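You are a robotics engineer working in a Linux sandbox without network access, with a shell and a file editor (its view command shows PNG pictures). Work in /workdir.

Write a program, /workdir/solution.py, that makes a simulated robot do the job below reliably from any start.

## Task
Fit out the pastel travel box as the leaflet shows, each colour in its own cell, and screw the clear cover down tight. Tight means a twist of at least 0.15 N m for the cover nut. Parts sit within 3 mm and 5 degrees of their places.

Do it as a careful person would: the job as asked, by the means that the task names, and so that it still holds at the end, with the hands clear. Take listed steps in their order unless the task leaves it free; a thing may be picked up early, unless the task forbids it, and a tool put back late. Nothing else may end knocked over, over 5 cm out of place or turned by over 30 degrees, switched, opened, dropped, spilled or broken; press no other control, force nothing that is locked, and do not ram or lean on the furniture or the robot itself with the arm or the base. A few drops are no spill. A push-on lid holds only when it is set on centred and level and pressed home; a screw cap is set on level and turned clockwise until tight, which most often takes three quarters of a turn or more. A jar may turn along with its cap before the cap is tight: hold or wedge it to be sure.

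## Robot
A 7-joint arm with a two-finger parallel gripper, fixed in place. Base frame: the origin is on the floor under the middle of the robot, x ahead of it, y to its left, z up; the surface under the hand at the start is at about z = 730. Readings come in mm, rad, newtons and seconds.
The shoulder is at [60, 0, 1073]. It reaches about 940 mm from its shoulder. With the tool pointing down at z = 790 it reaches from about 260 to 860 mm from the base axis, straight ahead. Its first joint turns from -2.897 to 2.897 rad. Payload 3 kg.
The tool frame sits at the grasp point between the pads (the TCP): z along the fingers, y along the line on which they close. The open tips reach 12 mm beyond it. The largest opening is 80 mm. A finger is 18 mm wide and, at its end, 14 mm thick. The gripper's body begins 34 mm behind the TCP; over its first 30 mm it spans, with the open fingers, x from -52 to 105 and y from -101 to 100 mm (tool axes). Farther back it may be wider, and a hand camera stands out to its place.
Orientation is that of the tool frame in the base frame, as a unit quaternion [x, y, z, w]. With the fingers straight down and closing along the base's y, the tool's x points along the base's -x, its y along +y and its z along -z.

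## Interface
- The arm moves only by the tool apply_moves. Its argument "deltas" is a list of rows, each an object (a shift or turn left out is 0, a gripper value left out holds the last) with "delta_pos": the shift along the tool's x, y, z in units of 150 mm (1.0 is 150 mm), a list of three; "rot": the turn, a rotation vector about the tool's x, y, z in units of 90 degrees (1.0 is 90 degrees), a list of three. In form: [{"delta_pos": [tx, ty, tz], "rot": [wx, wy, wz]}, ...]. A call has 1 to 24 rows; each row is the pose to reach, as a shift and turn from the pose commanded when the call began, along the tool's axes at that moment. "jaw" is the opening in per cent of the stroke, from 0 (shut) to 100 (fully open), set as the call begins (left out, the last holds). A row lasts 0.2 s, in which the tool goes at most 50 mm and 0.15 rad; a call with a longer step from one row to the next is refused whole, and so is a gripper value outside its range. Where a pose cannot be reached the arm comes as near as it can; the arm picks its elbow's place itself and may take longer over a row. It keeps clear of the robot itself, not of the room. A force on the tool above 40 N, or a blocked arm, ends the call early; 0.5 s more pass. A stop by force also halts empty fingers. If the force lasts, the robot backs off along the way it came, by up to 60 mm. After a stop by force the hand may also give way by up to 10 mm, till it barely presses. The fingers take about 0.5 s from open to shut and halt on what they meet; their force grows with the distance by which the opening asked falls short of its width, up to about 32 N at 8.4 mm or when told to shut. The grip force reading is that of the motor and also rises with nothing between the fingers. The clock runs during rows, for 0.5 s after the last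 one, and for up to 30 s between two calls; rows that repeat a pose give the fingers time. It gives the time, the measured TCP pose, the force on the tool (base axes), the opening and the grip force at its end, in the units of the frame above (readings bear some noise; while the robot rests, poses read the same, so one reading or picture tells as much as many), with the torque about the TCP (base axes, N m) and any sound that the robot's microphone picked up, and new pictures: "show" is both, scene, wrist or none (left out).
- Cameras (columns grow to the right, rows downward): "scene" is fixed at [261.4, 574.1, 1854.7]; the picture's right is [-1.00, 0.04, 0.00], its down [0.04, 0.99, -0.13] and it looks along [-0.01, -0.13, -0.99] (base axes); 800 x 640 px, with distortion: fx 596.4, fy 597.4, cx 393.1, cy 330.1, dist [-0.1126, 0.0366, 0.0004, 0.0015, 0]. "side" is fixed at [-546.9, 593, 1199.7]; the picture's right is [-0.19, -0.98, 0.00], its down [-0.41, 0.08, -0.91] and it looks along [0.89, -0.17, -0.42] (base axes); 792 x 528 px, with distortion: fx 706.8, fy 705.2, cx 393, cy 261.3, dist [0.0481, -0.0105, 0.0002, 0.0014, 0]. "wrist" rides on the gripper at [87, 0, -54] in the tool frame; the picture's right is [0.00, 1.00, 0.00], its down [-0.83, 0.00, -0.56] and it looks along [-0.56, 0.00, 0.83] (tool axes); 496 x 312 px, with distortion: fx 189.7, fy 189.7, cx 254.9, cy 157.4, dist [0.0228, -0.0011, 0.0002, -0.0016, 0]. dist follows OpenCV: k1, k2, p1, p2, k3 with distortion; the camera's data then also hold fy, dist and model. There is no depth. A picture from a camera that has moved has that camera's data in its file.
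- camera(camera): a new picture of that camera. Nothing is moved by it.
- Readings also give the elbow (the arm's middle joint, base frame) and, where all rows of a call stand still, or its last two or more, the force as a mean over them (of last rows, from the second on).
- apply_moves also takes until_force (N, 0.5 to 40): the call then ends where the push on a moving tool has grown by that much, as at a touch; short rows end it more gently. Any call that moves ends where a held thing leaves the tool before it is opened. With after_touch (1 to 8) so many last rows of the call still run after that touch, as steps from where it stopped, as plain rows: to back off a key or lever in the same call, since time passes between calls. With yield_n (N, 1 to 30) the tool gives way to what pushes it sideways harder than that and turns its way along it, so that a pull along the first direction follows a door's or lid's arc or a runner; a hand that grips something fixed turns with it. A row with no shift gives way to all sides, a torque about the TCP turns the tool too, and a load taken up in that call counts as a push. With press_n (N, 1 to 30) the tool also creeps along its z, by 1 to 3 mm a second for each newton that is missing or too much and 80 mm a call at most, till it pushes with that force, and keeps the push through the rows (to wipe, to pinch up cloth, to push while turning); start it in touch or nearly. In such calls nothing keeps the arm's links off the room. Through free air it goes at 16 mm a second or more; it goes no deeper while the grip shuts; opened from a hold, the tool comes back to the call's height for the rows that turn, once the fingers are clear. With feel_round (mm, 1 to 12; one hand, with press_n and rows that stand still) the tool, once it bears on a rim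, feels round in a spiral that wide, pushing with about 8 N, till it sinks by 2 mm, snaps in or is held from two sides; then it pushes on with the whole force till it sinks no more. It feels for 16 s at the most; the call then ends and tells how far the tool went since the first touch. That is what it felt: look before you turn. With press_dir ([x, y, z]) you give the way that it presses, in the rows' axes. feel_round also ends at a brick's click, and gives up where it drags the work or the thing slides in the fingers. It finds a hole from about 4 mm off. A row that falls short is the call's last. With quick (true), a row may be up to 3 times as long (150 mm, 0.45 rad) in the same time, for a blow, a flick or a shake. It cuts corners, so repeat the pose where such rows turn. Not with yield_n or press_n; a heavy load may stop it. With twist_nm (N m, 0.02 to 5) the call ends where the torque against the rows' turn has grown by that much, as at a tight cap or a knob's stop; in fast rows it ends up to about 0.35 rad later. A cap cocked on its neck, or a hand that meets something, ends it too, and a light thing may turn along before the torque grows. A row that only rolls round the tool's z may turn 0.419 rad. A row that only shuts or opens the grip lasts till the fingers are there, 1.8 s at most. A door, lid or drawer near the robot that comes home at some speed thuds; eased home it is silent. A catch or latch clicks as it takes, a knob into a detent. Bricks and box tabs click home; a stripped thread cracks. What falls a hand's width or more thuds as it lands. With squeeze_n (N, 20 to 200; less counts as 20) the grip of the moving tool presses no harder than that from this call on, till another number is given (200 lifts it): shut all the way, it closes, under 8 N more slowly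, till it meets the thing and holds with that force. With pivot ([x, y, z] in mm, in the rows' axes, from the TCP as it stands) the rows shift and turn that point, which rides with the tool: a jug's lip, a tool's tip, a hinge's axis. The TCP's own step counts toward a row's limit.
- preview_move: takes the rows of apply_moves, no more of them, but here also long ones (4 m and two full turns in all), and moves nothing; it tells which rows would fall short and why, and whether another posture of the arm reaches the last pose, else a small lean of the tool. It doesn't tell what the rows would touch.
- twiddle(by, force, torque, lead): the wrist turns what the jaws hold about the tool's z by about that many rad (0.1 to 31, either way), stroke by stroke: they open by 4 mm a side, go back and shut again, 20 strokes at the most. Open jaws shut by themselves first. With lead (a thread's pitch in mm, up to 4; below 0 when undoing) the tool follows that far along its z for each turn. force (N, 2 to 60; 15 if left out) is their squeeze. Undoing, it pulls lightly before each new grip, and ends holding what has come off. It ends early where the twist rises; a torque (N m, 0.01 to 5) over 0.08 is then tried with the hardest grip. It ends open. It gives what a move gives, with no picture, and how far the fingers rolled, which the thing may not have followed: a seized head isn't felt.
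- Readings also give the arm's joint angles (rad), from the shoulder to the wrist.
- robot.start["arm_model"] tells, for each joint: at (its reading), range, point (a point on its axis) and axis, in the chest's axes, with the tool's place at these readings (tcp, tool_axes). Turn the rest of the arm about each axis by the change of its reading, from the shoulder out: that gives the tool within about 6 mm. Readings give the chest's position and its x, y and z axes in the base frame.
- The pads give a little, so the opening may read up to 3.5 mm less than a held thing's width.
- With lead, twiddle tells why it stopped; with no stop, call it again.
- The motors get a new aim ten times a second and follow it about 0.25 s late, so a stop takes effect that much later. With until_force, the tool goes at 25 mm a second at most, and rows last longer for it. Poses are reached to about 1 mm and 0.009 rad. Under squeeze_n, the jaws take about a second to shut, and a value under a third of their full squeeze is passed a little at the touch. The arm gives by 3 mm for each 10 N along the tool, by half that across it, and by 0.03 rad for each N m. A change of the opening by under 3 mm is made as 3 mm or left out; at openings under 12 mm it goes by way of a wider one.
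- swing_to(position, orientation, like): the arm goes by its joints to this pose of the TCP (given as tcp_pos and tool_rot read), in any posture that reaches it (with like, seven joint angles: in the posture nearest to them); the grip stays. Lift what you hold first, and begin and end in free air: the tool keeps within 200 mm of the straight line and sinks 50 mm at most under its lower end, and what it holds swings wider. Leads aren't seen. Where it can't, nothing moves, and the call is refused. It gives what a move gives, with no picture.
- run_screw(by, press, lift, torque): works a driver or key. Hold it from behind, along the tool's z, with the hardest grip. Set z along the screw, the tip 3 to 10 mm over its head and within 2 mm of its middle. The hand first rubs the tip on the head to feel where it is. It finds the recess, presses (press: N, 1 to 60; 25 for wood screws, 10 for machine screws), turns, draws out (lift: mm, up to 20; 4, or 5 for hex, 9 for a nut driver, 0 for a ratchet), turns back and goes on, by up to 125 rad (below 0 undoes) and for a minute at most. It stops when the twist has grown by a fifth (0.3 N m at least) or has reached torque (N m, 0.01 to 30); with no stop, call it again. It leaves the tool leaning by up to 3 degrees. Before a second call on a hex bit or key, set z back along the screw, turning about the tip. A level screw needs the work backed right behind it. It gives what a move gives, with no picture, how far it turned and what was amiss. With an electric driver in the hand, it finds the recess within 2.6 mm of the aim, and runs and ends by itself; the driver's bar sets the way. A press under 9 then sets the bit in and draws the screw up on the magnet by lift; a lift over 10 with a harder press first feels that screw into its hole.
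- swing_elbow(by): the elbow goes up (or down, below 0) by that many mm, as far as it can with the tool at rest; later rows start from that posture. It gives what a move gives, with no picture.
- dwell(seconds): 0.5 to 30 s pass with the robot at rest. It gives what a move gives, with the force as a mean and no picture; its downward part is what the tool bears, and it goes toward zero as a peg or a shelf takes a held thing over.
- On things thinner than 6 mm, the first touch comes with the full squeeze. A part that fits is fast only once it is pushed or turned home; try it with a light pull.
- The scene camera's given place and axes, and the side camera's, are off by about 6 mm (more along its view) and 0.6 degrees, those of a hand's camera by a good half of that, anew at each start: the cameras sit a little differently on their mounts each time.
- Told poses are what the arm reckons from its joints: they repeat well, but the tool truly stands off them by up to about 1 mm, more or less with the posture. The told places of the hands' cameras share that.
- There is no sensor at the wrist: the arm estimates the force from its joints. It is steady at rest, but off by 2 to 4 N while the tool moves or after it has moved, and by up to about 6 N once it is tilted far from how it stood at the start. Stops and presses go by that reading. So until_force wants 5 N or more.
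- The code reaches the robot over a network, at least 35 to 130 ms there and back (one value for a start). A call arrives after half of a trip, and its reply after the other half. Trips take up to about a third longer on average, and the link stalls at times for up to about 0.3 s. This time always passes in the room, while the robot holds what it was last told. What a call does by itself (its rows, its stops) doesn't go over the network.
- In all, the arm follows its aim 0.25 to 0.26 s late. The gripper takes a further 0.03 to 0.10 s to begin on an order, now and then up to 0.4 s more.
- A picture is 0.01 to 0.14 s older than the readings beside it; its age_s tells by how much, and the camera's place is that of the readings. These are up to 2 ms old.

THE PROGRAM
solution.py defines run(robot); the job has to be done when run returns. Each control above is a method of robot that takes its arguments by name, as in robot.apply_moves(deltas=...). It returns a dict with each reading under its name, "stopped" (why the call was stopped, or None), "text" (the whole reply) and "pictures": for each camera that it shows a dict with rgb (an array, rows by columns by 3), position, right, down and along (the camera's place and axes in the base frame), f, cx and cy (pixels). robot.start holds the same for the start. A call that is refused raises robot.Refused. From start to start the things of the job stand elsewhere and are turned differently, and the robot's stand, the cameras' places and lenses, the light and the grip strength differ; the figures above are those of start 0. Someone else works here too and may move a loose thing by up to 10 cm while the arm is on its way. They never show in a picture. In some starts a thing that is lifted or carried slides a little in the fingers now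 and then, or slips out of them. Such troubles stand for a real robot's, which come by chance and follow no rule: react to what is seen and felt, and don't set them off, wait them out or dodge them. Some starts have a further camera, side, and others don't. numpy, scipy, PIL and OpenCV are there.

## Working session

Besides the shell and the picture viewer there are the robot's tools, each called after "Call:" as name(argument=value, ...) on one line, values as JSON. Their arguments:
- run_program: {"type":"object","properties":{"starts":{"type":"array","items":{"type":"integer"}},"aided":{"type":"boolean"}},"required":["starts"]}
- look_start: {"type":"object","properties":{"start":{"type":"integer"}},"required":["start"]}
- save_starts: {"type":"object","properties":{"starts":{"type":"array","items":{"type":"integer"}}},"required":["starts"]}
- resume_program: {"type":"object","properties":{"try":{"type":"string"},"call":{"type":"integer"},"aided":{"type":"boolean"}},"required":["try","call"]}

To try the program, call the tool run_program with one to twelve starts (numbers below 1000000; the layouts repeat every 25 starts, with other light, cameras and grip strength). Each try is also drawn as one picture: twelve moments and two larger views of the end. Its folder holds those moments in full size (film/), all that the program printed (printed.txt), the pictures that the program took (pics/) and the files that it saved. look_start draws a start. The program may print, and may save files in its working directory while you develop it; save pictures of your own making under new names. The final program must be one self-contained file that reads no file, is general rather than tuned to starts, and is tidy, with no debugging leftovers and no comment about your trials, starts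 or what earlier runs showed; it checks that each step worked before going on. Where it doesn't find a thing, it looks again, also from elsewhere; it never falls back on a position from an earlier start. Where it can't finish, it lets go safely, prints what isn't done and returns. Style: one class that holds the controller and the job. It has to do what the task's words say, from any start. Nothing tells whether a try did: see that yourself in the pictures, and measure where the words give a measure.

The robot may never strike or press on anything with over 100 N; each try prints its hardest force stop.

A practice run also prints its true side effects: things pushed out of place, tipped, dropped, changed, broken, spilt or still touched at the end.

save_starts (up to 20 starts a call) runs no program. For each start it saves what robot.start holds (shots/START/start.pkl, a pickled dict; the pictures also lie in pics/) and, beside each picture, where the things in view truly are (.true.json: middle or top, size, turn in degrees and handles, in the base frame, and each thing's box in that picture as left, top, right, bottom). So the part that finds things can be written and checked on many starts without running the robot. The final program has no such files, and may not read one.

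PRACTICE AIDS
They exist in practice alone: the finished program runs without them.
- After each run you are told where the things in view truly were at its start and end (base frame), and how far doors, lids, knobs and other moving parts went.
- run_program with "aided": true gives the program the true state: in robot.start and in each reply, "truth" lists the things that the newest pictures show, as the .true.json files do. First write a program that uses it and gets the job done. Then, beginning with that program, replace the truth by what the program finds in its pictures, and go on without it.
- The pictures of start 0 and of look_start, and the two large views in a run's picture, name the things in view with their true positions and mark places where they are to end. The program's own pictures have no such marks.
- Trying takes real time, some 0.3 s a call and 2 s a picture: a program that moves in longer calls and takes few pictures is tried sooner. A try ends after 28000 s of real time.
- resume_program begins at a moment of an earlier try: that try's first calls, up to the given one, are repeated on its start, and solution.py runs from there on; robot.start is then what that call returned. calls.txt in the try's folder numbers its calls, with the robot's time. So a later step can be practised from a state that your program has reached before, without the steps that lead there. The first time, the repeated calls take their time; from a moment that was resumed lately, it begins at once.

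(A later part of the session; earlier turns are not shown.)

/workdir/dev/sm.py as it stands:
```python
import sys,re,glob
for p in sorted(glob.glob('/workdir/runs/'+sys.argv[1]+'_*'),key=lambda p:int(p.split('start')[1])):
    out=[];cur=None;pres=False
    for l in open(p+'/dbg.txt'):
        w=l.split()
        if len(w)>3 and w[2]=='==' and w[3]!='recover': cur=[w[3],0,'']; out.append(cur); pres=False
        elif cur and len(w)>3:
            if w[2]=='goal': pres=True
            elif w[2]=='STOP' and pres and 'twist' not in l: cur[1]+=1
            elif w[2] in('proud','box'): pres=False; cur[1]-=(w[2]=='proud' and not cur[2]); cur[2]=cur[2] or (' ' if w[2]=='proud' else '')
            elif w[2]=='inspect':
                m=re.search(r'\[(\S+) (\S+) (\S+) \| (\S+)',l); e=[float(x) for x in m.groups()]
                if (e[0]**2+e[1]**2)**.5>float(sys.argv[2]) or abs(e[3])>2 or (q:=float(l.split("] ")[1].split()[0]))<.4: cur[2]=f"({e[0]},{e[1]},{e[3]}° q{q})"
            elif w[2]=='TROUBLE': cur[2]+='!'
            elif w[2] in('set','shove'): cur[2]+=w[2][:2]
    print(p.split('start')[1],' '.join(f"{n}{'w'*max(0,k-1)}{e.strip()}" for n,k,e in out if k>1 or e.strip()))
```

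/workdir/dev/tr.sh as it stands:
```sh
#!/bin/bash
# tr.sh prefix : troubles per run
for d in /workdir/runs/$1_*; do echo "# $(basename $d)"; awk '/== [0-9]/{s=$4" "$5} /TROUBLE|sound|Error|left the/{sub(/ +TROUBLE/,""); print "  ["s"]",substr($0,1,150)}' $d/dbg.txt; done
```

Call:
run_program(starts=[4113,6524,18300,90101,3502,47703,5804,26005,71406,8807,33308,1609])

```text
start 4113: the program ran to its end; ended at 1346 s after 1058 calls; force stops 0; side effects: none; picture: runs/082_start4113/film.png
truly, at the start (base frame, mm): pastel travel box middle [538.0, 472.0, 764.0], turned -44.0 degrees; short divider middle [388.0, 748.0, 747.0], turned -48.0 degrees; short divider middle [594.0, 596.0, 747.0], turned -44.0 degrees; short divider middle [702.0, 490.0, 747.0], turned -44.0 degrees; long divider middle [452.0, 333.0, 747.0], turned -50.0 degrees; long divider middle [462.0, 393.0, 747.0], turned -44.0 degrees; jumbo pastel middle [198.0, 705.0, 748.0], turned 171.0 degrees; jumbo pastel middle [260.0, 566.0, 748.0], turned -146.0 degrees; jumbo pastel middle [346.0, 643.0, 748.0], turned -73.0 degrees; jumbo pastel middle [191.0, 564.0, 748.0], turned -45.0 degrees; jumbo pastel middle [223.0, 617.0, 748.0], turned 46.0 degrees; jumbo pastel middle [429.0, 762.0, 748.0], turned -59.0 degrees; jumbo pastel middle [289.0, 704.0, 748.0], turned 133.0 degrees; jumbo pastel middle [423.0, 655.0, 748.0], turned -49.0 degrees; jumbo pastel middle [339.0, 569.0, 748.0], turned -40.0 degrees; jumbo pastel middle [272.0, 806.0, 747.0], turned 77.0 degrees
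truly, at the end (base frame, mm): pastel travel box middle [543.0, 478.0, 764.0], turned -47.0 degrees; short divider middle [595.0, 437.0, 755.0], turned -137.0 degrees; short divider middle [507.0, 530.0, 755.0], turned 43.0 degrees; short divider middle [551.0, 484.0, 755.0], turned 43.0 degrees; long divider middle [537.0, 471.0, 755.0], turned 133.0 degrees; long divider middle [564.0, 497.0, 755.0], turned -47.0 degrees; jumbo pastel middle [512.0, 579.0, 756.0], turned 134.0 degrees; jumbo pastel middle [556.0, 534.0, 756.0], turned 133.0 degrees; jumbo pastel middle [600.0, 487.0, 756.0], turned -47.0 degrees; jumbo pastel middle [644.0, 441.0, 756.0], turned -47.0 degrees; jumbo pastel middle [484.0, 554.0, 756.0], turned -47.0 degrees; jumbo pastel middle [530.0, 507.0, 756.0], turned -47.0 degrees; jumbo pastel middle [573.0, 461.0, 756.0], turned 134.0 degrees; jumbo pastel middle [617.0, 414.0, 756.0], turned -47.0 degrees; jumbo pastel middle [457.0, 528.0, 756.0], turned -46.0 degrees; jumbo pastel middle [502.0, 480.0, 756.0], turned -46.0 degrees
The box is fitted out and both nuts are tight.
done 20 real 2225

start 6524: the program ran to its end; ended at 1606 s after 1165 calls; force stops 1, the hardest at 40 N; side effects: none; picture: runs/082_start6524/film.png
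truly, at the start (base frame, mm): pastel travel box middle [424.0, 350.0, 764.0], turned -43.0 degrees; short divider middle [365.0, 580.0, 747.0], turned -43.0 degrees; short divider middle [476.0, 476.0, 747.0], turned -43.0 degrees; short divider middle [587.0, 372.0, 747.0], turned -43.0 degrees; long divider middle [324.0, 244.0, 747.0], turned -43.0 degrees; long divider middle [349.0, 271.0, 747.0], turned -43.0 degrees; jumbo pastel middle [-15.0, 612.0, 739.0], turned 90.0 degrees; jumbo pastel middle [123.0, 521.0, 748.0], turned -161.0 degrees; jumbo pastel middle [206.0, 576.0, 748.0], turned -165.0 degrees; jumbo pastel middle [171.0, 640.0, 748.0], turned 145.0 degrees; jumbo pastel middle [84.0, 696.0, 739.0], turned 133.0 degrees; jumbo pastel middle [195.0, 737.0, 746.0], turned 117.0 degrees; jumbo pastel middle [189.0, 499.0, 748.0], turned 58.0 degrees; jumbo pastel middle [285.0, 598.0, 748.0], turned -152.0 degrees; jumbo pastel middle [222.0, 443.0, 748.0], turned -39.0 degrees; jumbo pastel middle [252.0, 673.0, 748.0], turned -166.0 degrees
truly, at the end (base frame, mm): pastel travel box middle [421.0, 352.0, 764.0], turned -43.0 degrees; short divider middle [380.0, 403.0, 755.0], turned -133.0 degrees; short divider middle [474.0, 315.0, 755.0], turned -133.0 degrees; short divider middle [427.0, 359.0, 755.0], turned 47.0 degrees; long divider middle [414.0, 346.0, 755.0], turned -43.0 degrees; long divider middle [440.0, 373.0, 755.0], turned -43.0 degrees; jumbo pastel middle [383.0, 452.0, 756.0], turned 137.0 degrees; jumbo pastel middle [429.0, 409.0, 756.0], turned 137.0 degrees; jumbo pastel middle [477.0, 365.0, 756.0], turned 137.0 degrees; jumbo pastel middle [523.0, 320.0, 756.0], turned 137.0 degrees; jumbo pastel middle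 [358.0, 424.0, 756.0], turned 137.0 degrees; jumbo pastel middle [404.0, 381.0, 756.0], turned 138.0 degrees; jumbo pastel middle [450.0, 337.0, 756.0], turned -43.0 degrees; jumbo pastel middle [497.0, 293.0, 756.0], turned 137.0 degrees; jumbo pastel middle [331.0, 397.0, 756.0], turned -43.0 degrees; jumbo pastel middle [378.0, 354.0, 756.0], turned 137.0 degrees
The box is fitted out and both nuts are tight.
done 20 real 2524

start 18300: the program ran to its end; ended at 1575 s after 1110 calls; force stops 0; side effects: none; picture: runs/082_start18300/film.png
truly, at the start (base frame, mm): pastel travel box middle [429.0, 387.0, 764.0], turned -45.0 degrees; short divider middle [203.0, 771.0, 745.0], turned 126.0 degrees; short divider middle [448.0, 571.0, 747.0], turned -45.0 degrees; short divider middle [593.0, 404.0, 747.0], turned -45.0 degrees; long divider middle [327.0, 284.0, 747.0], turned -45.0 degrees; long divider middle [352.0, 310.0, 747.0], turned -45.0 degrees; jumbo pastel middle [215.0, 587.0, 748.0], turned -46.0 degrees; jumbo pastel middle [98.0, 517.0, 748.0], turned 58.0 degrees; jumbo pastel middle [150.0, 436.0, 748.0], turned 30.0 degrees; jumbo pastel middle [122.0, 667.0, 748.0], turned -89.0 degrees; jumbo pastel middle [51.0, 560.0, 748.0], turned 67.0 degrees; jumbo pastel middle [375.0, 713.0, 748.0], turned -93.0 degrees; jumbo pastel middle [175.0, 634.0, 748.0], turned 51.0 degrees; jumbo pastel middle [315.0, 571.0, 748.0], turned -49.0 degrees; jumbo pastel middle [186.0, 525.0, 748.0], turned -101.0 degrees; jumbo pastel middle [273.0, 696.0, 748.0], turned -106.0 degrees
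truly, at the end (base frame, mm): pastel travel box middle [437.0, 384.0, 764.0], turned -45.0 degrees; short divider middle [490.0, 346.0, 755.0], turned 45.0 degrees; short divider middle [399.0, 436.0, 755.0], turned -135.0 degrees; short divider middle [444.0, 391.0, 755.0], turned 45.0 degrees; long divider middle [431.0, 377.0, 755.0], turned -45.0 degrees; long divider middle [458.0, 404.0, 755.0], turned -45.0 degrees; jumbo pastel middle [404.0, 485.0, 756.0], turned -45.0 degrees; jumbo pastel middle [449.0, 439.0, 756.0], turned -45.0 degrees; jumbo pastel middle [494.0, 396.0, 756.0], turned -45.0 degrees; jumbo pastel middle [539.0, 349.0, 756.0], turned 135.0 degrees; jumbo pastel middle [376.0, 459.0, 756.0], turned -45.0 degrees; jumbo pastel middle [423.0, 413.0, 756.0], turned -45.0 degrees; jumbo pastel middle [467.0, 369.0, 756.0], turned -45.0 degrees; jumbo pastel middle [512.0, 323.0, 756.0], turned -45.0 degrees; jumbo pastel middle [350.0, 432.0, 756.0], turned -45.0 degrees; jumbo pastel middle [396.0, 386.0, 756.0], turned -46.0 degrees
The box is fitted out and both nuts are tight.
done 20 real 2489

start 90101: the program ran to its end; ended at 1295 s after 971 calls; force stops 0; side effects: none; picture: runs/082_start90101/film.png
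truly, at the start (base frame, mm): pastel travel box middle [429.0, 387.0, 764.0], turned -45.0 degrees; short divider middle [378.0, 619.0, 747.0], turned -45.0 degrees; short divider middle [325.0, 684.0, 747.0], turned -126.0 degrees; short divider middle [593.0, 404.0, 747.0], turned -45.0 degrees; long divider middle [352.0, 221.0, 747.0], turned 135.0 degrees; long divider middle [352.0, 310.0, 747.0], turned -45.0 degrees; jumbo pastel middle [204.0, 674.0, 748.0], turned -28.0 degrees; jumbo pastel middle [126.0, 648.0, 748.0], turned 48.0 degrees; jumbo pastel middle [183.0, 558.0, 748.0], turned -105.0 degrees; jumbo pastel middle [6.0, 692.0, 739.0], turned -20.0 degrees; jumbo pastel middle [289.0, 524.0, 748.0], turned -144.0 degrees; jumbo pastel middle [323.0, 609.0, 748.0], turned 16.0 degrees; jumbo pastel middle [120.0, 748.0, 739.0], turned 138.0 degrees; jumbo pastel middle [436.0, 553.0, 748.0], turned -126.0 degrees; jumbo pastel middle [218.0, 433.0, 748.0], turned 64.0 degrees; jumbo pastel middle [186.0, 762.0, 745.0], turned 133.0 degrees
truly, at the end (base frame, mm): pastel travel box middle [432.0, 382.0, 764.0], turned -45.0 degrees; short divider middle [394.0, 435.0, 755.0], turned -135.0 degrees; short divider middle [484.0, 344.0, 755.0], turned -135.0 degrees; short divider middle [439.0, 389.0, 755.0], turned 45.0 degrees; long divider middle [426.0, 375.0, 755.0], turned 135.0 degrees; long divider middle [452.0, 403.0, 755.0], turned -45.0 degrees; jumbo pastel middle [399.0, 483.0, 756.0], turned -45.0 degrees; jumbo pastel middle [443.0, 440.0, 756.0], turned -46.0 degrees; jumbo pastel middle [489.0, 393.0, 756.0], turned 135.0 degrees; jumbo pastel middle [534.0, 348.0, 756.0], turned -45.0 degrees; jumbo pastel middle [372.0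, 457.0, 756.0], turned 135.0 degrees; jumbo pastel middle [417.0, 412.0, 756.0], turned -44.0 degrees; jumbo pastel middle [462.0, 366.0, 756.0], turned 135.0 degrees; jumbo pastel middle [507.0, 321.0, 756.0], turned 135.0 degrees; jumbo pastel middle [344.0, 431.0, 756.0], turned 135.0 degrees; jumbo pastel middle [389.0, 385.0, 756.0], turned 134.0 degrees
The box is fitted out and both nuts are tight.
done 20 real 2204

start 3502: the program ran to its end; ended at 1691 s after 1216 calls; force stops 0; side effects: none; picture: runs/082_start3502/film.png
truly, at the start (base frame, mm): pastel travel box middle [436.0, 391.0, 764.0], turned -44.0 degrees; short divider middle [382.0, 622.0, 747.0], turned -44.0 degrees; short divider middle [491.0, 516.0, 747.0], turned -44.0 degrees; short divider middle [599.0, 410.0, 747.0], turned -44.0 degrees; long divider middle [334.0, 287.0, 747.0], turned -44.0 degrees; long divider middle [359.0, 313.0, 747.0], turned -44.0 degrees; jumbo pastel middle [173.0, 686.0, 748.0], turned 100.0 degrees; jumbo pastel middle [220.0, 611.0, 748.0], turned 78.0 degrees; jumbo pastel middle [278.0, 531.0, 748.0], turned -50.0 degrees; jumbo pastel middle [46.0, 526.0, 748.0], turned 148.0 degrees; jumbo pastel middle [124.0, 725.0, 739.0], turned -151.0 degrees; jumbo pastel middle [243.0, 692.0, 748.0], turned 117.0 degrees; jumbo pastel middle [160.0, 545.0, 748.0], turned -55.0 degrees; jumbo pastel middle [318.0, 704.0, 748.0], turned -94.0 degrees; jumbo pastel middle [301.0, 577.0, 748.0], turned -45.0 degrees; jumbo pastel middle [201.0, 748.0, 748.0], turned 163.0 degrees
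truly, at the end (base frame, mm): pastel travel box middle [445.0, 388.0, 764.0], turned -44.0 degrees; short divider middle [405.0, 439.0, 755.0], turned -134.0 degrees; short divider middle [498.0, 351.0, 755.0], turned 46.0 degrees; short divider middle [451.0, 395.0, 755.0], turned 46.0 degrees; long divider middle [438.0, 382.0, 755.0], turned -44.0 degrees; long divider middle [465.0, 409.0, 755.0], turned -44.0 degrees; jumbo pastel middle [408.0, 488.0, 756.0], turned 137.0 degrees; jumbo pastel middle [455.0, 444.0, 756.0], turned 137.0 degrees; jumbo pastel middle [501.0, 400.0, 756.0], turned -44.0 degrees; jumbo pastel middle [547.0, 355.0, 756.0], turned 136.0 degrees; jumbo pastel middle [382.0, 462.0, 756.0], turned 136.0 degrees; jumbo pastel middle [429.0, 417.0, 756.0], turned 136.0 degrees; jumbo pastel middle [475.0, 373.0, 756.0], turned -44.0 degrees; jumbo pastel middle [522.0, 329.0, 756.0], turned -44.0 degrees; jumbo pastel middle [356.0, 434.0, 756.0], turned -44.0 degrees; jumbo pastel middle [402.0, 389.0, 756.0], turned 137.0 degrees
The box is fitted out and both nuts are tight.
done 20 real 2614

start 47703: the program ran to its end; ended at 1214 s after 972 calls; force stops 0; side effects: none; picture: runs/082_start47703/film.png
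truly, at the start (base frame, mm): pastel travel box middle [429.0, 387.0, 764.0], turned -45.0 degrees; short divider middle [322.0, 713.0, 747.0], turned -149.0 degrees; short divider middle [486.0, 511.0, 747.0], turned -45.0 degrees; short divider middle [593.0, 404.0, 747.0], turned -45.0 degrees; long divider middle [356.0, 229.0, 747.0], turned 128.0 degrees; long divider middle [243.0, 424.0, 747.0], turned -48.0 degrees; jumbo pastel middle [120.0, 527.0, 748.0], turned 51.0 degrees; jumbo pastel middle [182.0, 641.0, 748.0], turned 143.0 degrees; jumbo pastel middle [103.0, 592.0, 748.0], turned -167.0 degrees; jumbo pastel middle [14.0, 678.0, 739.0], turned 45.0 degrees; jumbo pastel middle [40.0, 628.0, 739.0], turned -105.0 degrees; jumbo pastel middle [377.0, 595.0, 748.0], turned -52.0 degrees; jumbo pastel middle [98.0, 733.0, 739.0], turned -179.0 degrees; jumbo pastel middle [315.0, 571.0, 748.0], turned -49.0 degrees; jumbo pastel middle [239.0, 587.0, 748.0], turned -31.0 degrees; jumbo pastel middle [178.0, 718.0, 748.0], turned 52.0 degrees
truly, at the end (base frame, mm): pastel travel box middle [428.0, 393.0, 764.0], turned -45.0 degrees; short divider middle [480.0, 354.0, 755.0], turned -135.0 degrees; short divider middle [435.0, 400.0, 755.0], turned -135.0 degrees; short divider middle [390.0, 445.0, 755.0], turned 45.0 degrees; long divider middle [421.0, 387.0, 755.0], turned 135.0 degrees; long divider middle [448.0, 413.0, 755.0], turned -45.0 degrees; jumbo pastel middle [393.0, 496.0, 756.0], turned -45.0 degrees; jumbo pastel middle [440.0, 449.0, 756.0], turned 135.0 degrees; jumbo pastel middle [485.0, 404.0, 756.0], turned 134.0 degrees; jumbo pastel middle [530.0, 358.0, 756.0], turned -45.0 degrees; jumbo pastel middle [366.0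, 469.0, 756.0], turned 135.0 degrees; jumbo pastel middle [413.0, 423.0, 756.0], turned -45.0 degrees; jumbo pastel middle [458.0, 377.0, 756.0], turned 134.0 degrees; jumbo pastel middle [503.0, 332.0, 756.0], turned -46.0 degrees; jumbo pastel middle [341.0, 441.0, 756.0], turned -45.0 degrees; jumbo pastel middle [385.0, 397.0, 756.0], turned -45.0 degrees
The box is fitted out and both nuts are tight.
done 20 real 2078

start 5804: the program ran to its end; ended at 1302 s after 1063 calls; force stops 0; side effects: none; picture: runs/082_start5804/film.png
truly, at the start (base frame, mm): pastel travel box middle [493.0, -323.0, 764.0], turned -135.0 degrees; short divider middle [917.0, -109.0, 738.0], turned 124.0 degrees; short divider middle [617.0, -380.0, 747.0], turned -135.0 degrees; short divider middle [510.0, -487.0, 747.0], turned -135.0 degrees; long divider middle [390.0, -221.0, 747.0], turned -135.0 degrees; long divider middle [416.0, -246.0, 747.0], turned -135.0 degrees; jumbo pastel middle [861.0, 78.0, 739.0], turned 76.0 degrees; jumbo pastel middle [692.0, -61.0, 748.0], turned 57.0 degrees; jumbo pastel middle [611.0, -130.0, 748.0], turned -8.0 degrees; jumbo pastel middle [697.0, 64.0, 748.0], turned -45.0 degrees; jumbo pastel middle [635.0, 8.0, 748.0], turned 18.0 degrees; jumbo pastel middle [812.0, -269.0, 748.0], turned -39.0 degrees; jumbo pastel middle [579.0, -67.0, 748.0], turned -44.0 degrees; jumbo pastel middle [723.0, -244.0, 748.0], turned -33.0 degrees; jumbo pastel middle [541.0, -111.0, 748.0], turned -108.0 degrees; jumbo pastel middle [846.0, -185.0, 748.0], turned -100.0 degrees
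truly, at the end (base frame, mm): pastel travel box middle [489.0, -327.0, 764.0], turned -135.0 degrees; short divider middle [451.0, -379.0, 755.0], turned 135.0 degrees; short divider middle [541.0, -289.0, 755.0], turned -45.0 degrees; short divider middle [496.0, -334.0, 755.0], turned -45.0 degrees; long divider middle [483.0, -321.0, 755.0], turned -135.0 degrees; long divider middle [509.0, -347.0, 755.0], turned -135.0 degrees; jumbo pastel middle [590.0, -293.0, 756.0], turned 45.0 degrees; jumbo pastel middle [545.0, -338.0, 756.0], turned 45.0 degrees; jumbo pastel middle [500.0, -384.0, 756.0], turned 45.0 degrees; jumbo pastel middle [455.0, -430.0, 756.0], turned -135.0 degrees; jumbo pastel middle [564.0, -266.0, 756.0], turned 45.0 degrees; jumbo pastel middle [519.0, -311.0, 756.0], turned -135.0 degrees; jumbo pastel middle [474.0, -357.0, 756.0], turned -135.0 degrees; jumbo pastel middle [429.0, -402.0, 756.0], turned -135.0 degrees; jumbo pastel middle [536.0, -239.0, 756.0], turned -135.0 degrees; jumbo pastel middle [492.0, -284.0, 756.0], turned -135.0 degrees
The box is fitted out and both nuts are tight.
done 20 real 2067

start 26005: the program ran to its end; ended at 1271 s after 1024 calls; force stops 0; side effects: none; picture: runs/082_start26005/film.png
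truly, at the start (base frame, mm): pastel travel box middle [590.0, 63.0, 764.0], turned -89.0 degrees; short divider middle [725.0, 497.0, 739.0], turned -24.0 degrees; short divider middle [711.0, 372.0, 747.0], turned -58.0 degrees; short divider middle [720.0, -39.0, 747.0], turned -89.0 degrees; long divider middle [445.0, 60.0, 747.0], turned -89.0 degrees; long divider middle [481.0, 61.0, 747.0], turned -89.0 degrees; jumbo pastel middle [575.0, 356.0, 748.0], turned -90.0 degrees; jumbo pastel middle [462.0, 594.0, 739.0], turned -115.0 degrees; jumbo pastel middle [575.0, 261.0, 748.0], turned -128.0 degrees; jumbo pastel middle [424.0, 423.0, 748.0], turned -69.0 degrees; jumbo pastel middle [502.0, 258.0, 748.0], turned 21.0 degrees; jumbo pastel middle [634.0, 357.0, 748.0], turned -92.0 degrees; jumbo pastel middle [476.0, 528.0, 739.0], turned -142.0 degrees; jumbo pastel middle [661.0, 268.0, 748.0], turned -155.0 degrees; jumbo pastel middle [524.0, 323.0, 748.0], turned 9.0 degrees; jumbo pastel middle [640.0, 408.0, 748.0], turned 172.0 degrees
truly, at the end (base frame, mm): pastel travel box middle [588.0, 56.0, 764.0], turned -89.0 degrees; short divider middle [599.0, -8.0, 755.0], turned -179.0 degrees; short divider middle [598.0, 56.0, 755.0], turned 1.0 degrees; short divider middle [597.0, 120.0, 755.0], turned 1.0 degrees; long divider middle [579.0, 55.0, 755.0], turned -89.0 degrees; long divider middle [618.0, 56.0, 755.0], turned -89.0 degrees; jumbo pastel middle [634.0, 152.0, 756.0], turned -88.0 degrees; jumbo pastel middle [635.0, 88.0, 756.0], turned -89.0 degrees; jumbo pastel middle [637.0, 24.0, 756.0], turned -89.0 degrees; jumbo pastel middle [637.0, -40.0, 756.0], turned -89.0 degrees; jumbo pastel middle [596.0, 151.0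, 756.0], turned 91.0 degrees; jumbo pastel middle [598.0, 87.0, 756.0], turned -89.0 degrees; jumbo pastel middle [599.0, 24.0, 756.0], turned -89.0 degrees; jumbo pastel middle [600.0, -40.0, 756.0], turned 91.0 degrees; jumbo pastel middle [558.0, 152.0, 756.0], turned -89.0 degrees; jumbo pastel middle [559.0, 87.0, 756.0], turned 91.0 degrees
The box is fitted out and both nuts are tight.
done 20 real 2078

start 71406: the program ran to its end; ended at 1381 s after 1051 calls; force stops 0; side effects: none; picture: runs/082_start71406/film.png
truly, at the start (base frame, mm): pastel travel box middle [598.0, 24.0, 764.0], turned -89.0 degrees; short divider middle [752.0, 358.0, 747.0], turned -115.0 degrees; short divider middle [724.0, 74.0, 747.0], turned -89.0 degrees; short divider middle [707.0, -116.0, 747.0], turned 98.0 degrees; long divider middle [452.0, 21.0, 747.0], turned -89.0 degrees; long divider middle [488.0, 22.0, 747.0], turned -89.0 degrees; jumbo pastel middle [432.0, 353.0, 748.0], turned -119.0 degrees; jumbo pastel middle [422.0, 278.0, 748.0], turned -89.0 degrees; jumbo pastel middle [588.0, 318.0, 748.0], turned -55.0 degrees; jumbo pastel middle [458.0, 280.0, 748.0], turned 84.0 degrees; jumbo pastel middle [512.0, 398.0, 748.0], turned -116.0 degrees; jumbo pastel middle [641.0, 318.0, 748.0], turned -92.0 degrees; jumbo pastel middle [501.0, 537.0, 739.0], turned -10.0 degrees; jumbo pastel middle [675.0, 328.0, 748.0], turned 93.0 degrees; jumbo pastel middle [581.0, 413.0, 748.0], turned 75.0 degrees; jumbo pastel middle [699.0, 247.0, 748.0], turned 171.0 degrees
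truly, at the end (base frame, mm): pastel travel box middle [598.0, 23.0, 764.0], turned -89.0 degrees; short divider middle [610.0, -40.0, 755.0], turned -179.0 degrees; short divider middle [607.0, 87.0, 755.0], turned 1.0 degrees; short divider middle [609.0, 23.0, 755.0], turned -179.0 degrees; long divider middle [589.0, 23.0, 755.0], turned -89.0 degrees; long divider middle [627.0, 24.0, 755.0], turned -89.0 degrees; jumbo pastel middle [645.0, 120.0, 756.0], turned -89.0 degrees; jumbo pastel middle [646.0, 55.0, 756.0], turned -89.0 degrees; jumbo pastel middle [648.0, -8.0, 756.0], turned -89.0 degrees; jumbo pastel middle [649.0, -73.0, 756.0], turned 91.0 degrees; jumbo pastel middle [607.0, 119.0, 756.0], turned -89.0 degrees; jumbo pastel middle [608.0, 55.0, 756.0], turned -89.0 degrees; jumbo pastel middle [609.0, -8.0, 756.0], turned -89.0 degrees; jumbo pastel middle [611.0, -73.0, 756.0], turned 91.0 degrees; jumbo pastel middle [568.0, 118.0, 756.0], turned 91.0 degrees; jumbo pastel middle [569.0, 55.0, 756.0], turned 92.0 degrees
The box is fitted out and both nuts are tight.
done 20 real 2141

start 8807: the program ran to its end; ended at 1363 s after 1030 calls; force stops 0; side effects: none; picture: runs/082_start8807/film.png
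truly, at the start (base frame, mm): pastel travel box middle [415.0, 360.0, 764.0], turned -45.0 degrees; short divider middle [362.0, 592.0, 747.0], turned -45.0 degrees; short divider middle [470.0, 485.0, 747.0], turned -45.0 degrees; short divider middle [579.0, 378.0, 747.0], turned -45.0 degrees; long divider middle [313.0, 257.0, 747.0], turned -45.0 degrees; long divider middle [388.0, 250.0, 747.0], turned -42.0 degrees; jumbo pastel middle [110.0, 682.0, 744.0], turned 127.0 degrees; jumbo pastel middle [87.0, 443.0, 748.0], turned 146.0 degrees; jumbo pastel middle [118.0, 519.0, 748.0], turned -42.0 degrees; jumbo pastel middle [-32.0, 630.0, 739.0], turned 54.0 degrees; jumbo pastel middle [45.0, 535.0, 748.0], turned -2.0 degrees; jumbo pastel middle [203.0, 753.0, 747.0], turned 97.0 degrees; jumbo pastel middle [239.0, 501.0, 748.0], turned -31.0 degrees; jumbo pastel middle [183.0, 660.0, 748.0], turned -10.0 degrees; jumbo pastel middle [175.0, 546.0, 748.0], turned 54.0 degrees; jumbo pastel middle [266.0, 707.0, 748.0], turned 8.0 degrees
truly, at the end (base frame, mm): pastel travel box middle [412.0, 358.0, 764.0], turned -45.0 degrees; short divider middle [374.0, 410.0, 755.0], turned -135.0 degrees; short divider middle [419.0, 365.0, 755.0], turned -135.0 degrees; short divider middle [465.0, 320.0, 755.0], turned 45.0 degrees; long divider middle [406.0, 351.0, 755.0], turned -45.0 degrees; long divider middle [433.0, 378.0, 755.0], turned -45.0 degrees; jumbo pastel middle [377.0, 459.0, 756.0], turned 136.0 degrees; jumbo pastel middle [423.0, 414.0, 756.0], turned 136.0 degrees; jumbo pastel middle [469.0, 368.0, 756.0], turned -44.0 degrees; jumbo pastel middle [515.0, 324.0, 756.0], turned -45.0 degrees; jumbo pastel middle [351.0, 432.0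, 756.0], turned -45.0 degrees; jumbo pastel middle [398.0, 387.0, 756.0], turned 135.0 degrees; jumbo pastel middle [443.0, 342.0, 756.0], turned -45.0 degrees; jumbo pastel middle [489.0, 296.0, 756.0], turned -45.0 degrees; jumbo pastel middle [324.0, 405.0, 756.0], turned -45.0 degrees; jumbo pastel middle [369.0, 361.0, 756.0], turned -45.0 degrees
The box is fitted out and both nuts are tight.
done 20 real 2219

start 33308: the program ran to its end; ended at 1415 s after 1086 calls; force stops 0; side effects: none; picture: runs/082_start33308/film.png
truly, at the start (base frame, mm): pastel travel box middle [419.0, 422.0, 764.0], turned -44.0 degrees; short divider middle [363.0, 653.0, 747.0], turned -44.0 degrees; short divider middle [410.0, 571.0, 747.0], turned -39.0 degrees; short divider middle [582.0, 442.0, 747.0], turned -44.0 degrees; long divider middle [320.0, 275.0, 747.0], turned 138.0 degrees; long divider middle [343.0, 343.0, 747.0], turned -44.0 degrees; jumbo pastel middle [96.0, 744.0, 739.0], turned 56.0 degrees; jumbo pastel middle [99.0, 631.0, 748.0], turned -46.0 degrees; jumbo pastel middle [13.0, 576.0, 748.0], turned -61.0 degrees; jumbo pastel middle [1.0, 652.0, 739.0], turned 35.0 degrees; jumbo pastel middle [153.0, 677.0, 748.0], turned 8.0 degrees; jumbo pastel middle [317.0, 624.0, 748.0], turned 83.0 degrees; jumbo pastel middle [197.0, 610.0, 748.0], turned 25.0 degrees; jumbo pastel middle [331.0, 733.0, 748.0], turned -37.0 degrees; jumbo pastel middle [234.0, 514.0, 748.0], turned -84.0 degrees; jumbo pastel middle [265.0, 762.0, 748.0], turned 138.0 degrees
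truly, at the end (base frame, mm): pastel travel box middle [401.0, 402.0, 764.0], turned -44.0 degrees; short divider middle [362.0, 454.0, 755.0], turned -134.0 degrees; short divider middle [454.0, 365.0, 755.0], turned -134.0 degrees; short divider middle [408.0, 409.0, 755.0], turned 46.0 degrees; long divider middle [394.0, 395.0, 755.0], turned 136.0 degrees; long divider middle [421.0, 423.0, 755.0], turned -44.0 degrees; jumbo pastel middle [364.0, 503.0, 756.0], turned -43.0 degrees; jumbo pastel middle [411.0, 457.0, 756.0], turned -44.0 degrees; jumbo pastel middle [457.0, 413.0, 756.0], turned -44.0 degrees; jumbo pastel middle [503.0, 370.0, 756.0], turned -44.0 degrees; jumbo pastel middle [339.0, 475.0, 756.0], turned -44.0 degrees; jumbo pastel middle [384.0, 431.0, 756.0], turned 136.0 degrees; jumbo pastel middle [430.0, 387.0, 756.0], turned -44.0 degrees; jumbo pastel middle [477.0, 343.0, 756.0], turned -44.0 degrees; jumbo pastel middle [312.0, 449.0, 756.0], turned -44.0 degrees; jumbo pastel middle [359.0, 403.0, 756.0], turned 136.0 degrees
The box is fitted out and both nuts are tight.
done 20 real 2247

start 1609: the program ran to its end; ended at 1268 s after 990 calls; force stops 0; side effects: none; picture: runs/082_start1609/film.png
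truly, at the start (base frame, mm): pastel travel box middle [442.0, 446.0, 764.0], turned -45.0 degrees; short divider middle [391.0, 678.0, 747.0], turned -45.0 degrees; short divider middle [499.0, 570.0, 747.0], turned -45.0 degrees; short divider middle [606.0, 462.0, 747.0], turned -45.0 degrees; long divider middle [306.0, 334.0, 747.0], turned 129.0 degrees; long divider middle [365.0, 369.0, 747.0], turned -45.0 degrees; jumbo pastel middle [71.0, 764.0, 739.0], turned 91.0 degrees; jumbo pastel middle [134.0, 551.0, 748.0], turned 11.0 degrees; jumbo pastel middle [286.0, 588.0, 748.0], turned -51.0 degrees; jumbo pastel middle [86.0, 592.0, 748.0], turned 13.0 degrees; jumbo pastel middle [157.0, 708.0, 748.0], turned -24.0 degrees; jumbo pastel middle [218.0, 820.0, 748.0], turned -14.0 degrees; jumbo pastel middle [35.0, 705.0, 739.0], turned -1.0 degrees; jumbo pastel middle [382.0, 768.0, 748.0], turned -56.0 degrees; jumbo pastel middle [214.0, 539.0, 748.0], turned 50.0 degrees; jumbo pastel middle [285.0, 707.0, 748.0], turned -41.0 degrees
truly, at the end (base frame, mm): pastel travel box middle [437.0, 433.0, 764.0], turned -46.0 degrees; short divider middle [400.0, 485.0, 755.0], turned -136.0 degrees; short divider middle [445.0, 439.0, 755.0], turned -136.0 degrees; short divider middle [489.0, 394.0, 755.0], turned 44.0 degrees; long divider middle [431.0, 426.0, 755.0], turned 134.0 degrees; long divider middle [459.0, 453.0, 755.0], turned -46.0 degrees; jumbo pastel middle [405.0, 533.0, 756.0], turned 135.0 degrees; jumbo pastel middle [450.0, 488.0, 756.0], turned -46.0 degrees; jumbo pastel middle [494.0, 442.0, 756.0], turned -45.0 degrees; jumbo pastel middle [539.0, 396.0, 756.0], turned -45.0 degrees; jumbo pastel middle [378.0, 507.0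, 756.0], turned -46.0 degrees; jumbo pastel middle [423.0, 462.0, 756.0], turned 134.0 degrees; jumbo pastel middle [467.0, 415.0, 756.0], turned -46.0 degrees; jumbo pastel middle [512.0, 371.0, 756.0], turned 135.0 degrees; jumbo pastel middle [351.0, 481.0, 756.0], turned -46.0 degrees; jumbo pastel middle [396.0, 435.0, 756.0], turned -46.0 degrees
The box is fitted out and both nuts are tight.
done 20 real 2107
```

```bash
cd /workdir; dev/tr.sh 082; python dev/sm.py 082 1.8
```

```text
# 082_start1609
# 082_start18300
  [1 short]  113  266.4    STOP [16.4 9.5 101.3 | 73.4 p3.2 r-1.0 v] F [-1.3 -0.4  1.1] w 0.0 stopped in row 11: the held thing left the tool; the commanded pose 
  [1 short]  113  266.4 the way was cut short (stopped in row 11: the held thing left the tool; the commanded pose is now the measured one)
# 082_start26005
# 082_start33308
  [3 long]  178  339.8    STOP [79.3 -104.5 63.0 | -0.2 p-0.0 r-9.0 v] F [0.8 0.8 0.3] w 0.0 stopped in row 5: the held thing left the tool; the commanded pose i
  [3 long]  178  339.8 the long divider did not come up
  [19 nut]  798 1087.6 the nut is not where it was
# 082_start3502
  [1 short]  101  190.4    STOP [-37.5 96.9 64.9 | -0.1 p-0.0 r-17.8 v] F [-0.1  0.4 -0.3] w 0.0 stopped in row 5: the held thing left the tool; the commanded pos
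  [1 short]  101  190.4 the short divider did not come up
  [2 short]  198  386.1 the short divider is not where it was
  [2 short]  313  623.9 the short divider does not go in
# 082_start4113
  [4 long]  197  319.1 the long divider does not go in
# 082_start47703
# 082_start5804
  [17 cover]  520  736.9 the fingers did not close on the cover
# 082_start6524
  [1 short]  102  186.7 the short divider did not come up
  [2 short]  188  351.8 the hand cannot get at the short divider
  [2 short]  254  520.8 the short divider is not where it was
# 082_start71406
  [17 cover]  497  724.1 the cover does not go in
# 082_start8807
  [17 cover]  486  737.2 the cover is not where it was
# 082_start90101
1609 0w 10se 12se
3502 1! 2! 2wwwwwse!se 2w 12se 17wwwww
4113 4wwwww!se 10se 14(1.0,0.0,0.0° q0.35) 16(0.5,0.0,-0.0° q0.37)
5804 5se 10se 14(-1.0,-0.3,-0.0° q0.3) 15(4.3,1.1,-2.0° q0.3) 16(-0.5,0.0,-0.0° q0.32) 17!
6524 1! 2! 2! 14(-1.0,0.2,-0.0° q0.38) 16(2.0,0.0,-0.0° q0.54)
8807 3w 10(2.0,0.5,-0.0° q0.53) 14(-1.5,-0.2,-0.0° q0.33) 16(1.5,0.0,0.0° q0.34) 17!
18300 1! 1wwsesese 2w 4w 7(-1.0,-1.5,0.0° q0.68) 10se 14(1.0,-0.3,-1.0° q0.37) 16(0.0,0.2,-0.0° q0.34)
26005 2wsesesese 3www 14(0.0,-0.2,0.0° q0.32) 16(0.7,-0.5,0.0° q0.37)
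33308 3! 19!
47703 2w 3w 10se 14(-2.5,-0.2,0.0° q0.95) 17www
71406 6se 10se 17wwwww!se
90101 14(-2.5,-0.2,0.0° q1.01) 16(-1.8,-0.5,0.0° q0.42) 18w
```

```bash
cd /workdir && ls runs | tail -30 && grep -n -i "stop" runs/082_start6524/dbg.txt | head -40; cat dev/mk.sh; cat dev/te.py
```

```text
080_start206
080_start207
080_start208
080_start209
080_start210
080_start211
081_start12320
081_start2719
081_start31416
081_start4113
081_start4422
081_start5515
081_start60018
081_start7312
081_start77721
081_start8117
081_start9014
081_start9923
082_start1609
082_start18300
082_start26005
082_start33308
082_start3502
082_start4113
082_start47703
082_start5804
082_start6524
082_start71406
082_start8807
082_start90101
1:  27   40.8  STOP [-0.3 -0.2 20.6 | -90.0 p0.0 r0.0 v] F [-1.4 -2.3  0.1] w 0.0 stopped in row 8: the force on the tool changed by as much as was asked; the commanded pos  
33:  82  141.0    STOP [-63.6 0.3 30.9 | -90.0 p-0.1 r-0.0 v] F [-1.3 -1.4  0.5] w 2.7 stopped in row 8: the force on the tool changed by as much as was asked; the commanded pos  
34:  87  147.4    STOP [-64.3 41.2 37.2 | -90.0 p-0.1 r-0.0 v] F [-0.3 -3.7  0.8] w 0.0 stopped in row 8: the force on the tool changed by as much as was asked; the commanded pos  
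36:  91  152.7    STOP [-64.5 -41.2 37.2 | -90.0 p-0.1 r-0.0 v] F [-1.5 -1.5  0.4] w 0.0 stopped in row 8: the force on the tool changed by as much as was asked; the commanded pos  
43: 102  186.7    STOP [-27.7 116.6 28.9 | 0.1 p-0.3 r-18.4 v] F [-1.  -1.5 -2.4] w 0.0 stopped in row 3: the force on the tool passed its limit at 40 N (the readings are from af  
80: 171  325.2    STOP [-0.3 -9.8 31.0 | 89.9 p-0.0 r-0.3 v] F [-1.3 -2.1 -1.1] w 2.7 stopped in row 8: the force on the tool changed by as much as was asked; the commanded pos  
81: 176  331.5    STOP [0.3 42.1 37.1 | 89.9 p-0.0 r-0.3 v] F [-1.2 -1.2 -0.9] w 0.0 stopped in row 8: the force on the tool changed by as much as was asked; the commanded pos  
83: 180  336.9    STOP [0.5 -41.4 37.1 | 89.9 p-0.0 r-0.3 v] F [ 0.6 -1.5  0.7] w 0.0 stopped in row 8: the force on the tool changed by as much as was asked; the commanded pos  
120: 248  497.8    STOP [-47.7 121.3 28.9 | -90.2 p-0.0 r0.1 v] F [ 0.3 -3.3 -0.3] w 0.0 stopped in row 8: the force on the tool changed by as much as was asked; the commanded pos  
156: 322  653.5    STOP [64.0 -8.8 32.6 | -90.0 p-0.0 r0.1 v] F [-1.8 -2.6 -0.2] w 2.7 stopped in row 8: the force on the tool changed by as much as was asked; the commanded pos  
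157: 327  660.2    STOP [64.1 41.6 37.0 | -90.0 p-0.0 r0.1 v] F [-0.7 -1.7  0.1] w 0.0 stopped in row 8: the force on the tool changed by as much as was asked; the commanded pos  
159: 331  665.3    STOP [63.8 -41.5 37.1 | -90.1 p-0.0 r0.1 v] F [-1.4  0.1 -1.1] w 0.0 stopped in row 8: the force on the tool changed by as much as was asked; the commanded pos  
172: 348  684.2    STOP [47.0 19.5 27.0 | -0.0 p-0.1 r-0.2 v] F [ 0.8 -1.2 -1. ] w 3.1 stopped in row 8: the force on the tool changed by as much as was asked; the commanded pos  
173: 353  690.9    STOP [91.0 20.0 37.3 | -0.0 p-0.1 r-0.2 v] F [-0.8 -0.2  0.3] w 0.0 stopped in row 8: the force on the tool changed by as much as was asked; the commanded pos  
175: 357  696.7    STOP [-91.0 20.0 37.0 | -0.0 p-0.1 r0.0 v] F [-0.7 -1.9 -1.1] w 0.0 stopped in row 8: the force on the tool changed by as much as was asked; the commanded pos  
189: 376  717.1    STOP [45.5 -17.8 26.7 | 0.1 p-0.1 r0.1 v] F [-1.1 -1.9 -0.4] w 3.1 stopped in row 8: the force on the tool changed by as much as was asked; the commanded pos  
190: 381  723.9    STOP [90.8 -18.4 37.3 | 0.1 p-0.1 r0.1 v] F [-1.4 -2.1 -1.8] w 0.0 stopped in row 8: the force on the tool changed by as much as was asked; the commanded pos  
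192: 385  729.5    STOP [-91.2 -18.7 37.3 | -0.0 p0.0 r0.0 v] F [-1.6 -1.6 -0.4] w 0.0 stopped in row 8: the force on the tool changed by as much as was asked; the commanded pos  
264: 504  871.7    STOP [-30.3 -0.6 40.2 | 89.1 p-0.2 r-0.1 v] F [-0.1 -1.5  0.5] w 0.0 stopped in row 8: the force on the tool changed by as much as was asked; the commanded pos  
313: 589  984.1    STOP [-34.4 -38.3 40.3 | 89.9 p0.2 r-0.2 v] F [-0.9 -1.8  1.7] w 0.0 stopped in row 7: the force on the tool changed by as much as was asked; the commanded pos  
318: 598  998.3    STOP [-33.3 -37.9 40.3 | 89.9 p0.2 r0.1 v] F [-0.5 -1.7 -1.1] w 0.0 stopped in row 7: the force on the tool changed by as much as was asked; the commanded pos  
344: 646 1060.2    STOP [97.9 -38.3 40.2 | 90.0 p-0.0 r0.1 v] F [-0.5 -1.5 -0.6] w 0.0 stopped in row 8: the force on the tool changed by as much as was asked; the commanded pos  
380: 691 1120.6    STOP [-0.1 -0.2 51.6 | -98.0 p0.5 r-0.2 v] F [-0.6 -1.4 -3.5] w 21.4 stopped in row 7: the force on the tool changed by as much as was asked; the commanded pos  
392: 710 1142.1    STOP [144.5 -0.7 54.7 | -80.3 p-0.4 r-0.2 v] F [-1.1 -2.4  1.5] w 24.6 stopped in row 5: the force on the tool changed by as much as was asked; the commanded pos  
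416: 944 1381.5    STOP [-143.1 -0.3 54.3 | -59.9 p-0.3 r-0.1 v] F [-1.5 -1.6 -0.6] w 24.6 stopped in row 5: the force on the tool changed by as much as was asked; the commanded pos  
#!/bin/bash
# mk.sh [dev files...] : builds main.py from src and solution.py = main + dev files
cd /workdir; cat src/*.py > main.py; cat main.py "$@" > solution.py
# te.py: lines "start: dividers (3 short, 2 long) ; pastels" as x y pairs -> pastel errors in the dividers' frame
import sys,numpy as np
for l in sys.stdin:
    if ':' not in l: continue
    n,r=l.split(':'); d,p=(np.array(s.split(),float).reshape(-1,2) for s in r.split(';'))
    c=d.mean(0); ex=p[3]-p[0]+p[7]-p[4]; ex/=np.linalg.norm(ex); s=d[:3]-c; a=s[np.argmax(s@ex)]-s[np.argmin(s@ex)]
    ex=ex+a/np.linalg.norm(a)*.5; ex/=np.linalg.norm(ex); ey=np.array([-ex[1],ex[0]])
    e=np.c_[(p-c)@ex,(p-c)@ey]-[(x,y) for y in (38,0,-38) for x in (-96,-32,32,96)][:len(p)]
    print(n,'max %.1f'%np.linalg.norm(e,axis=1).max(),' '.join('%.1f,%.1f'%tuple(v) for v in e))
```

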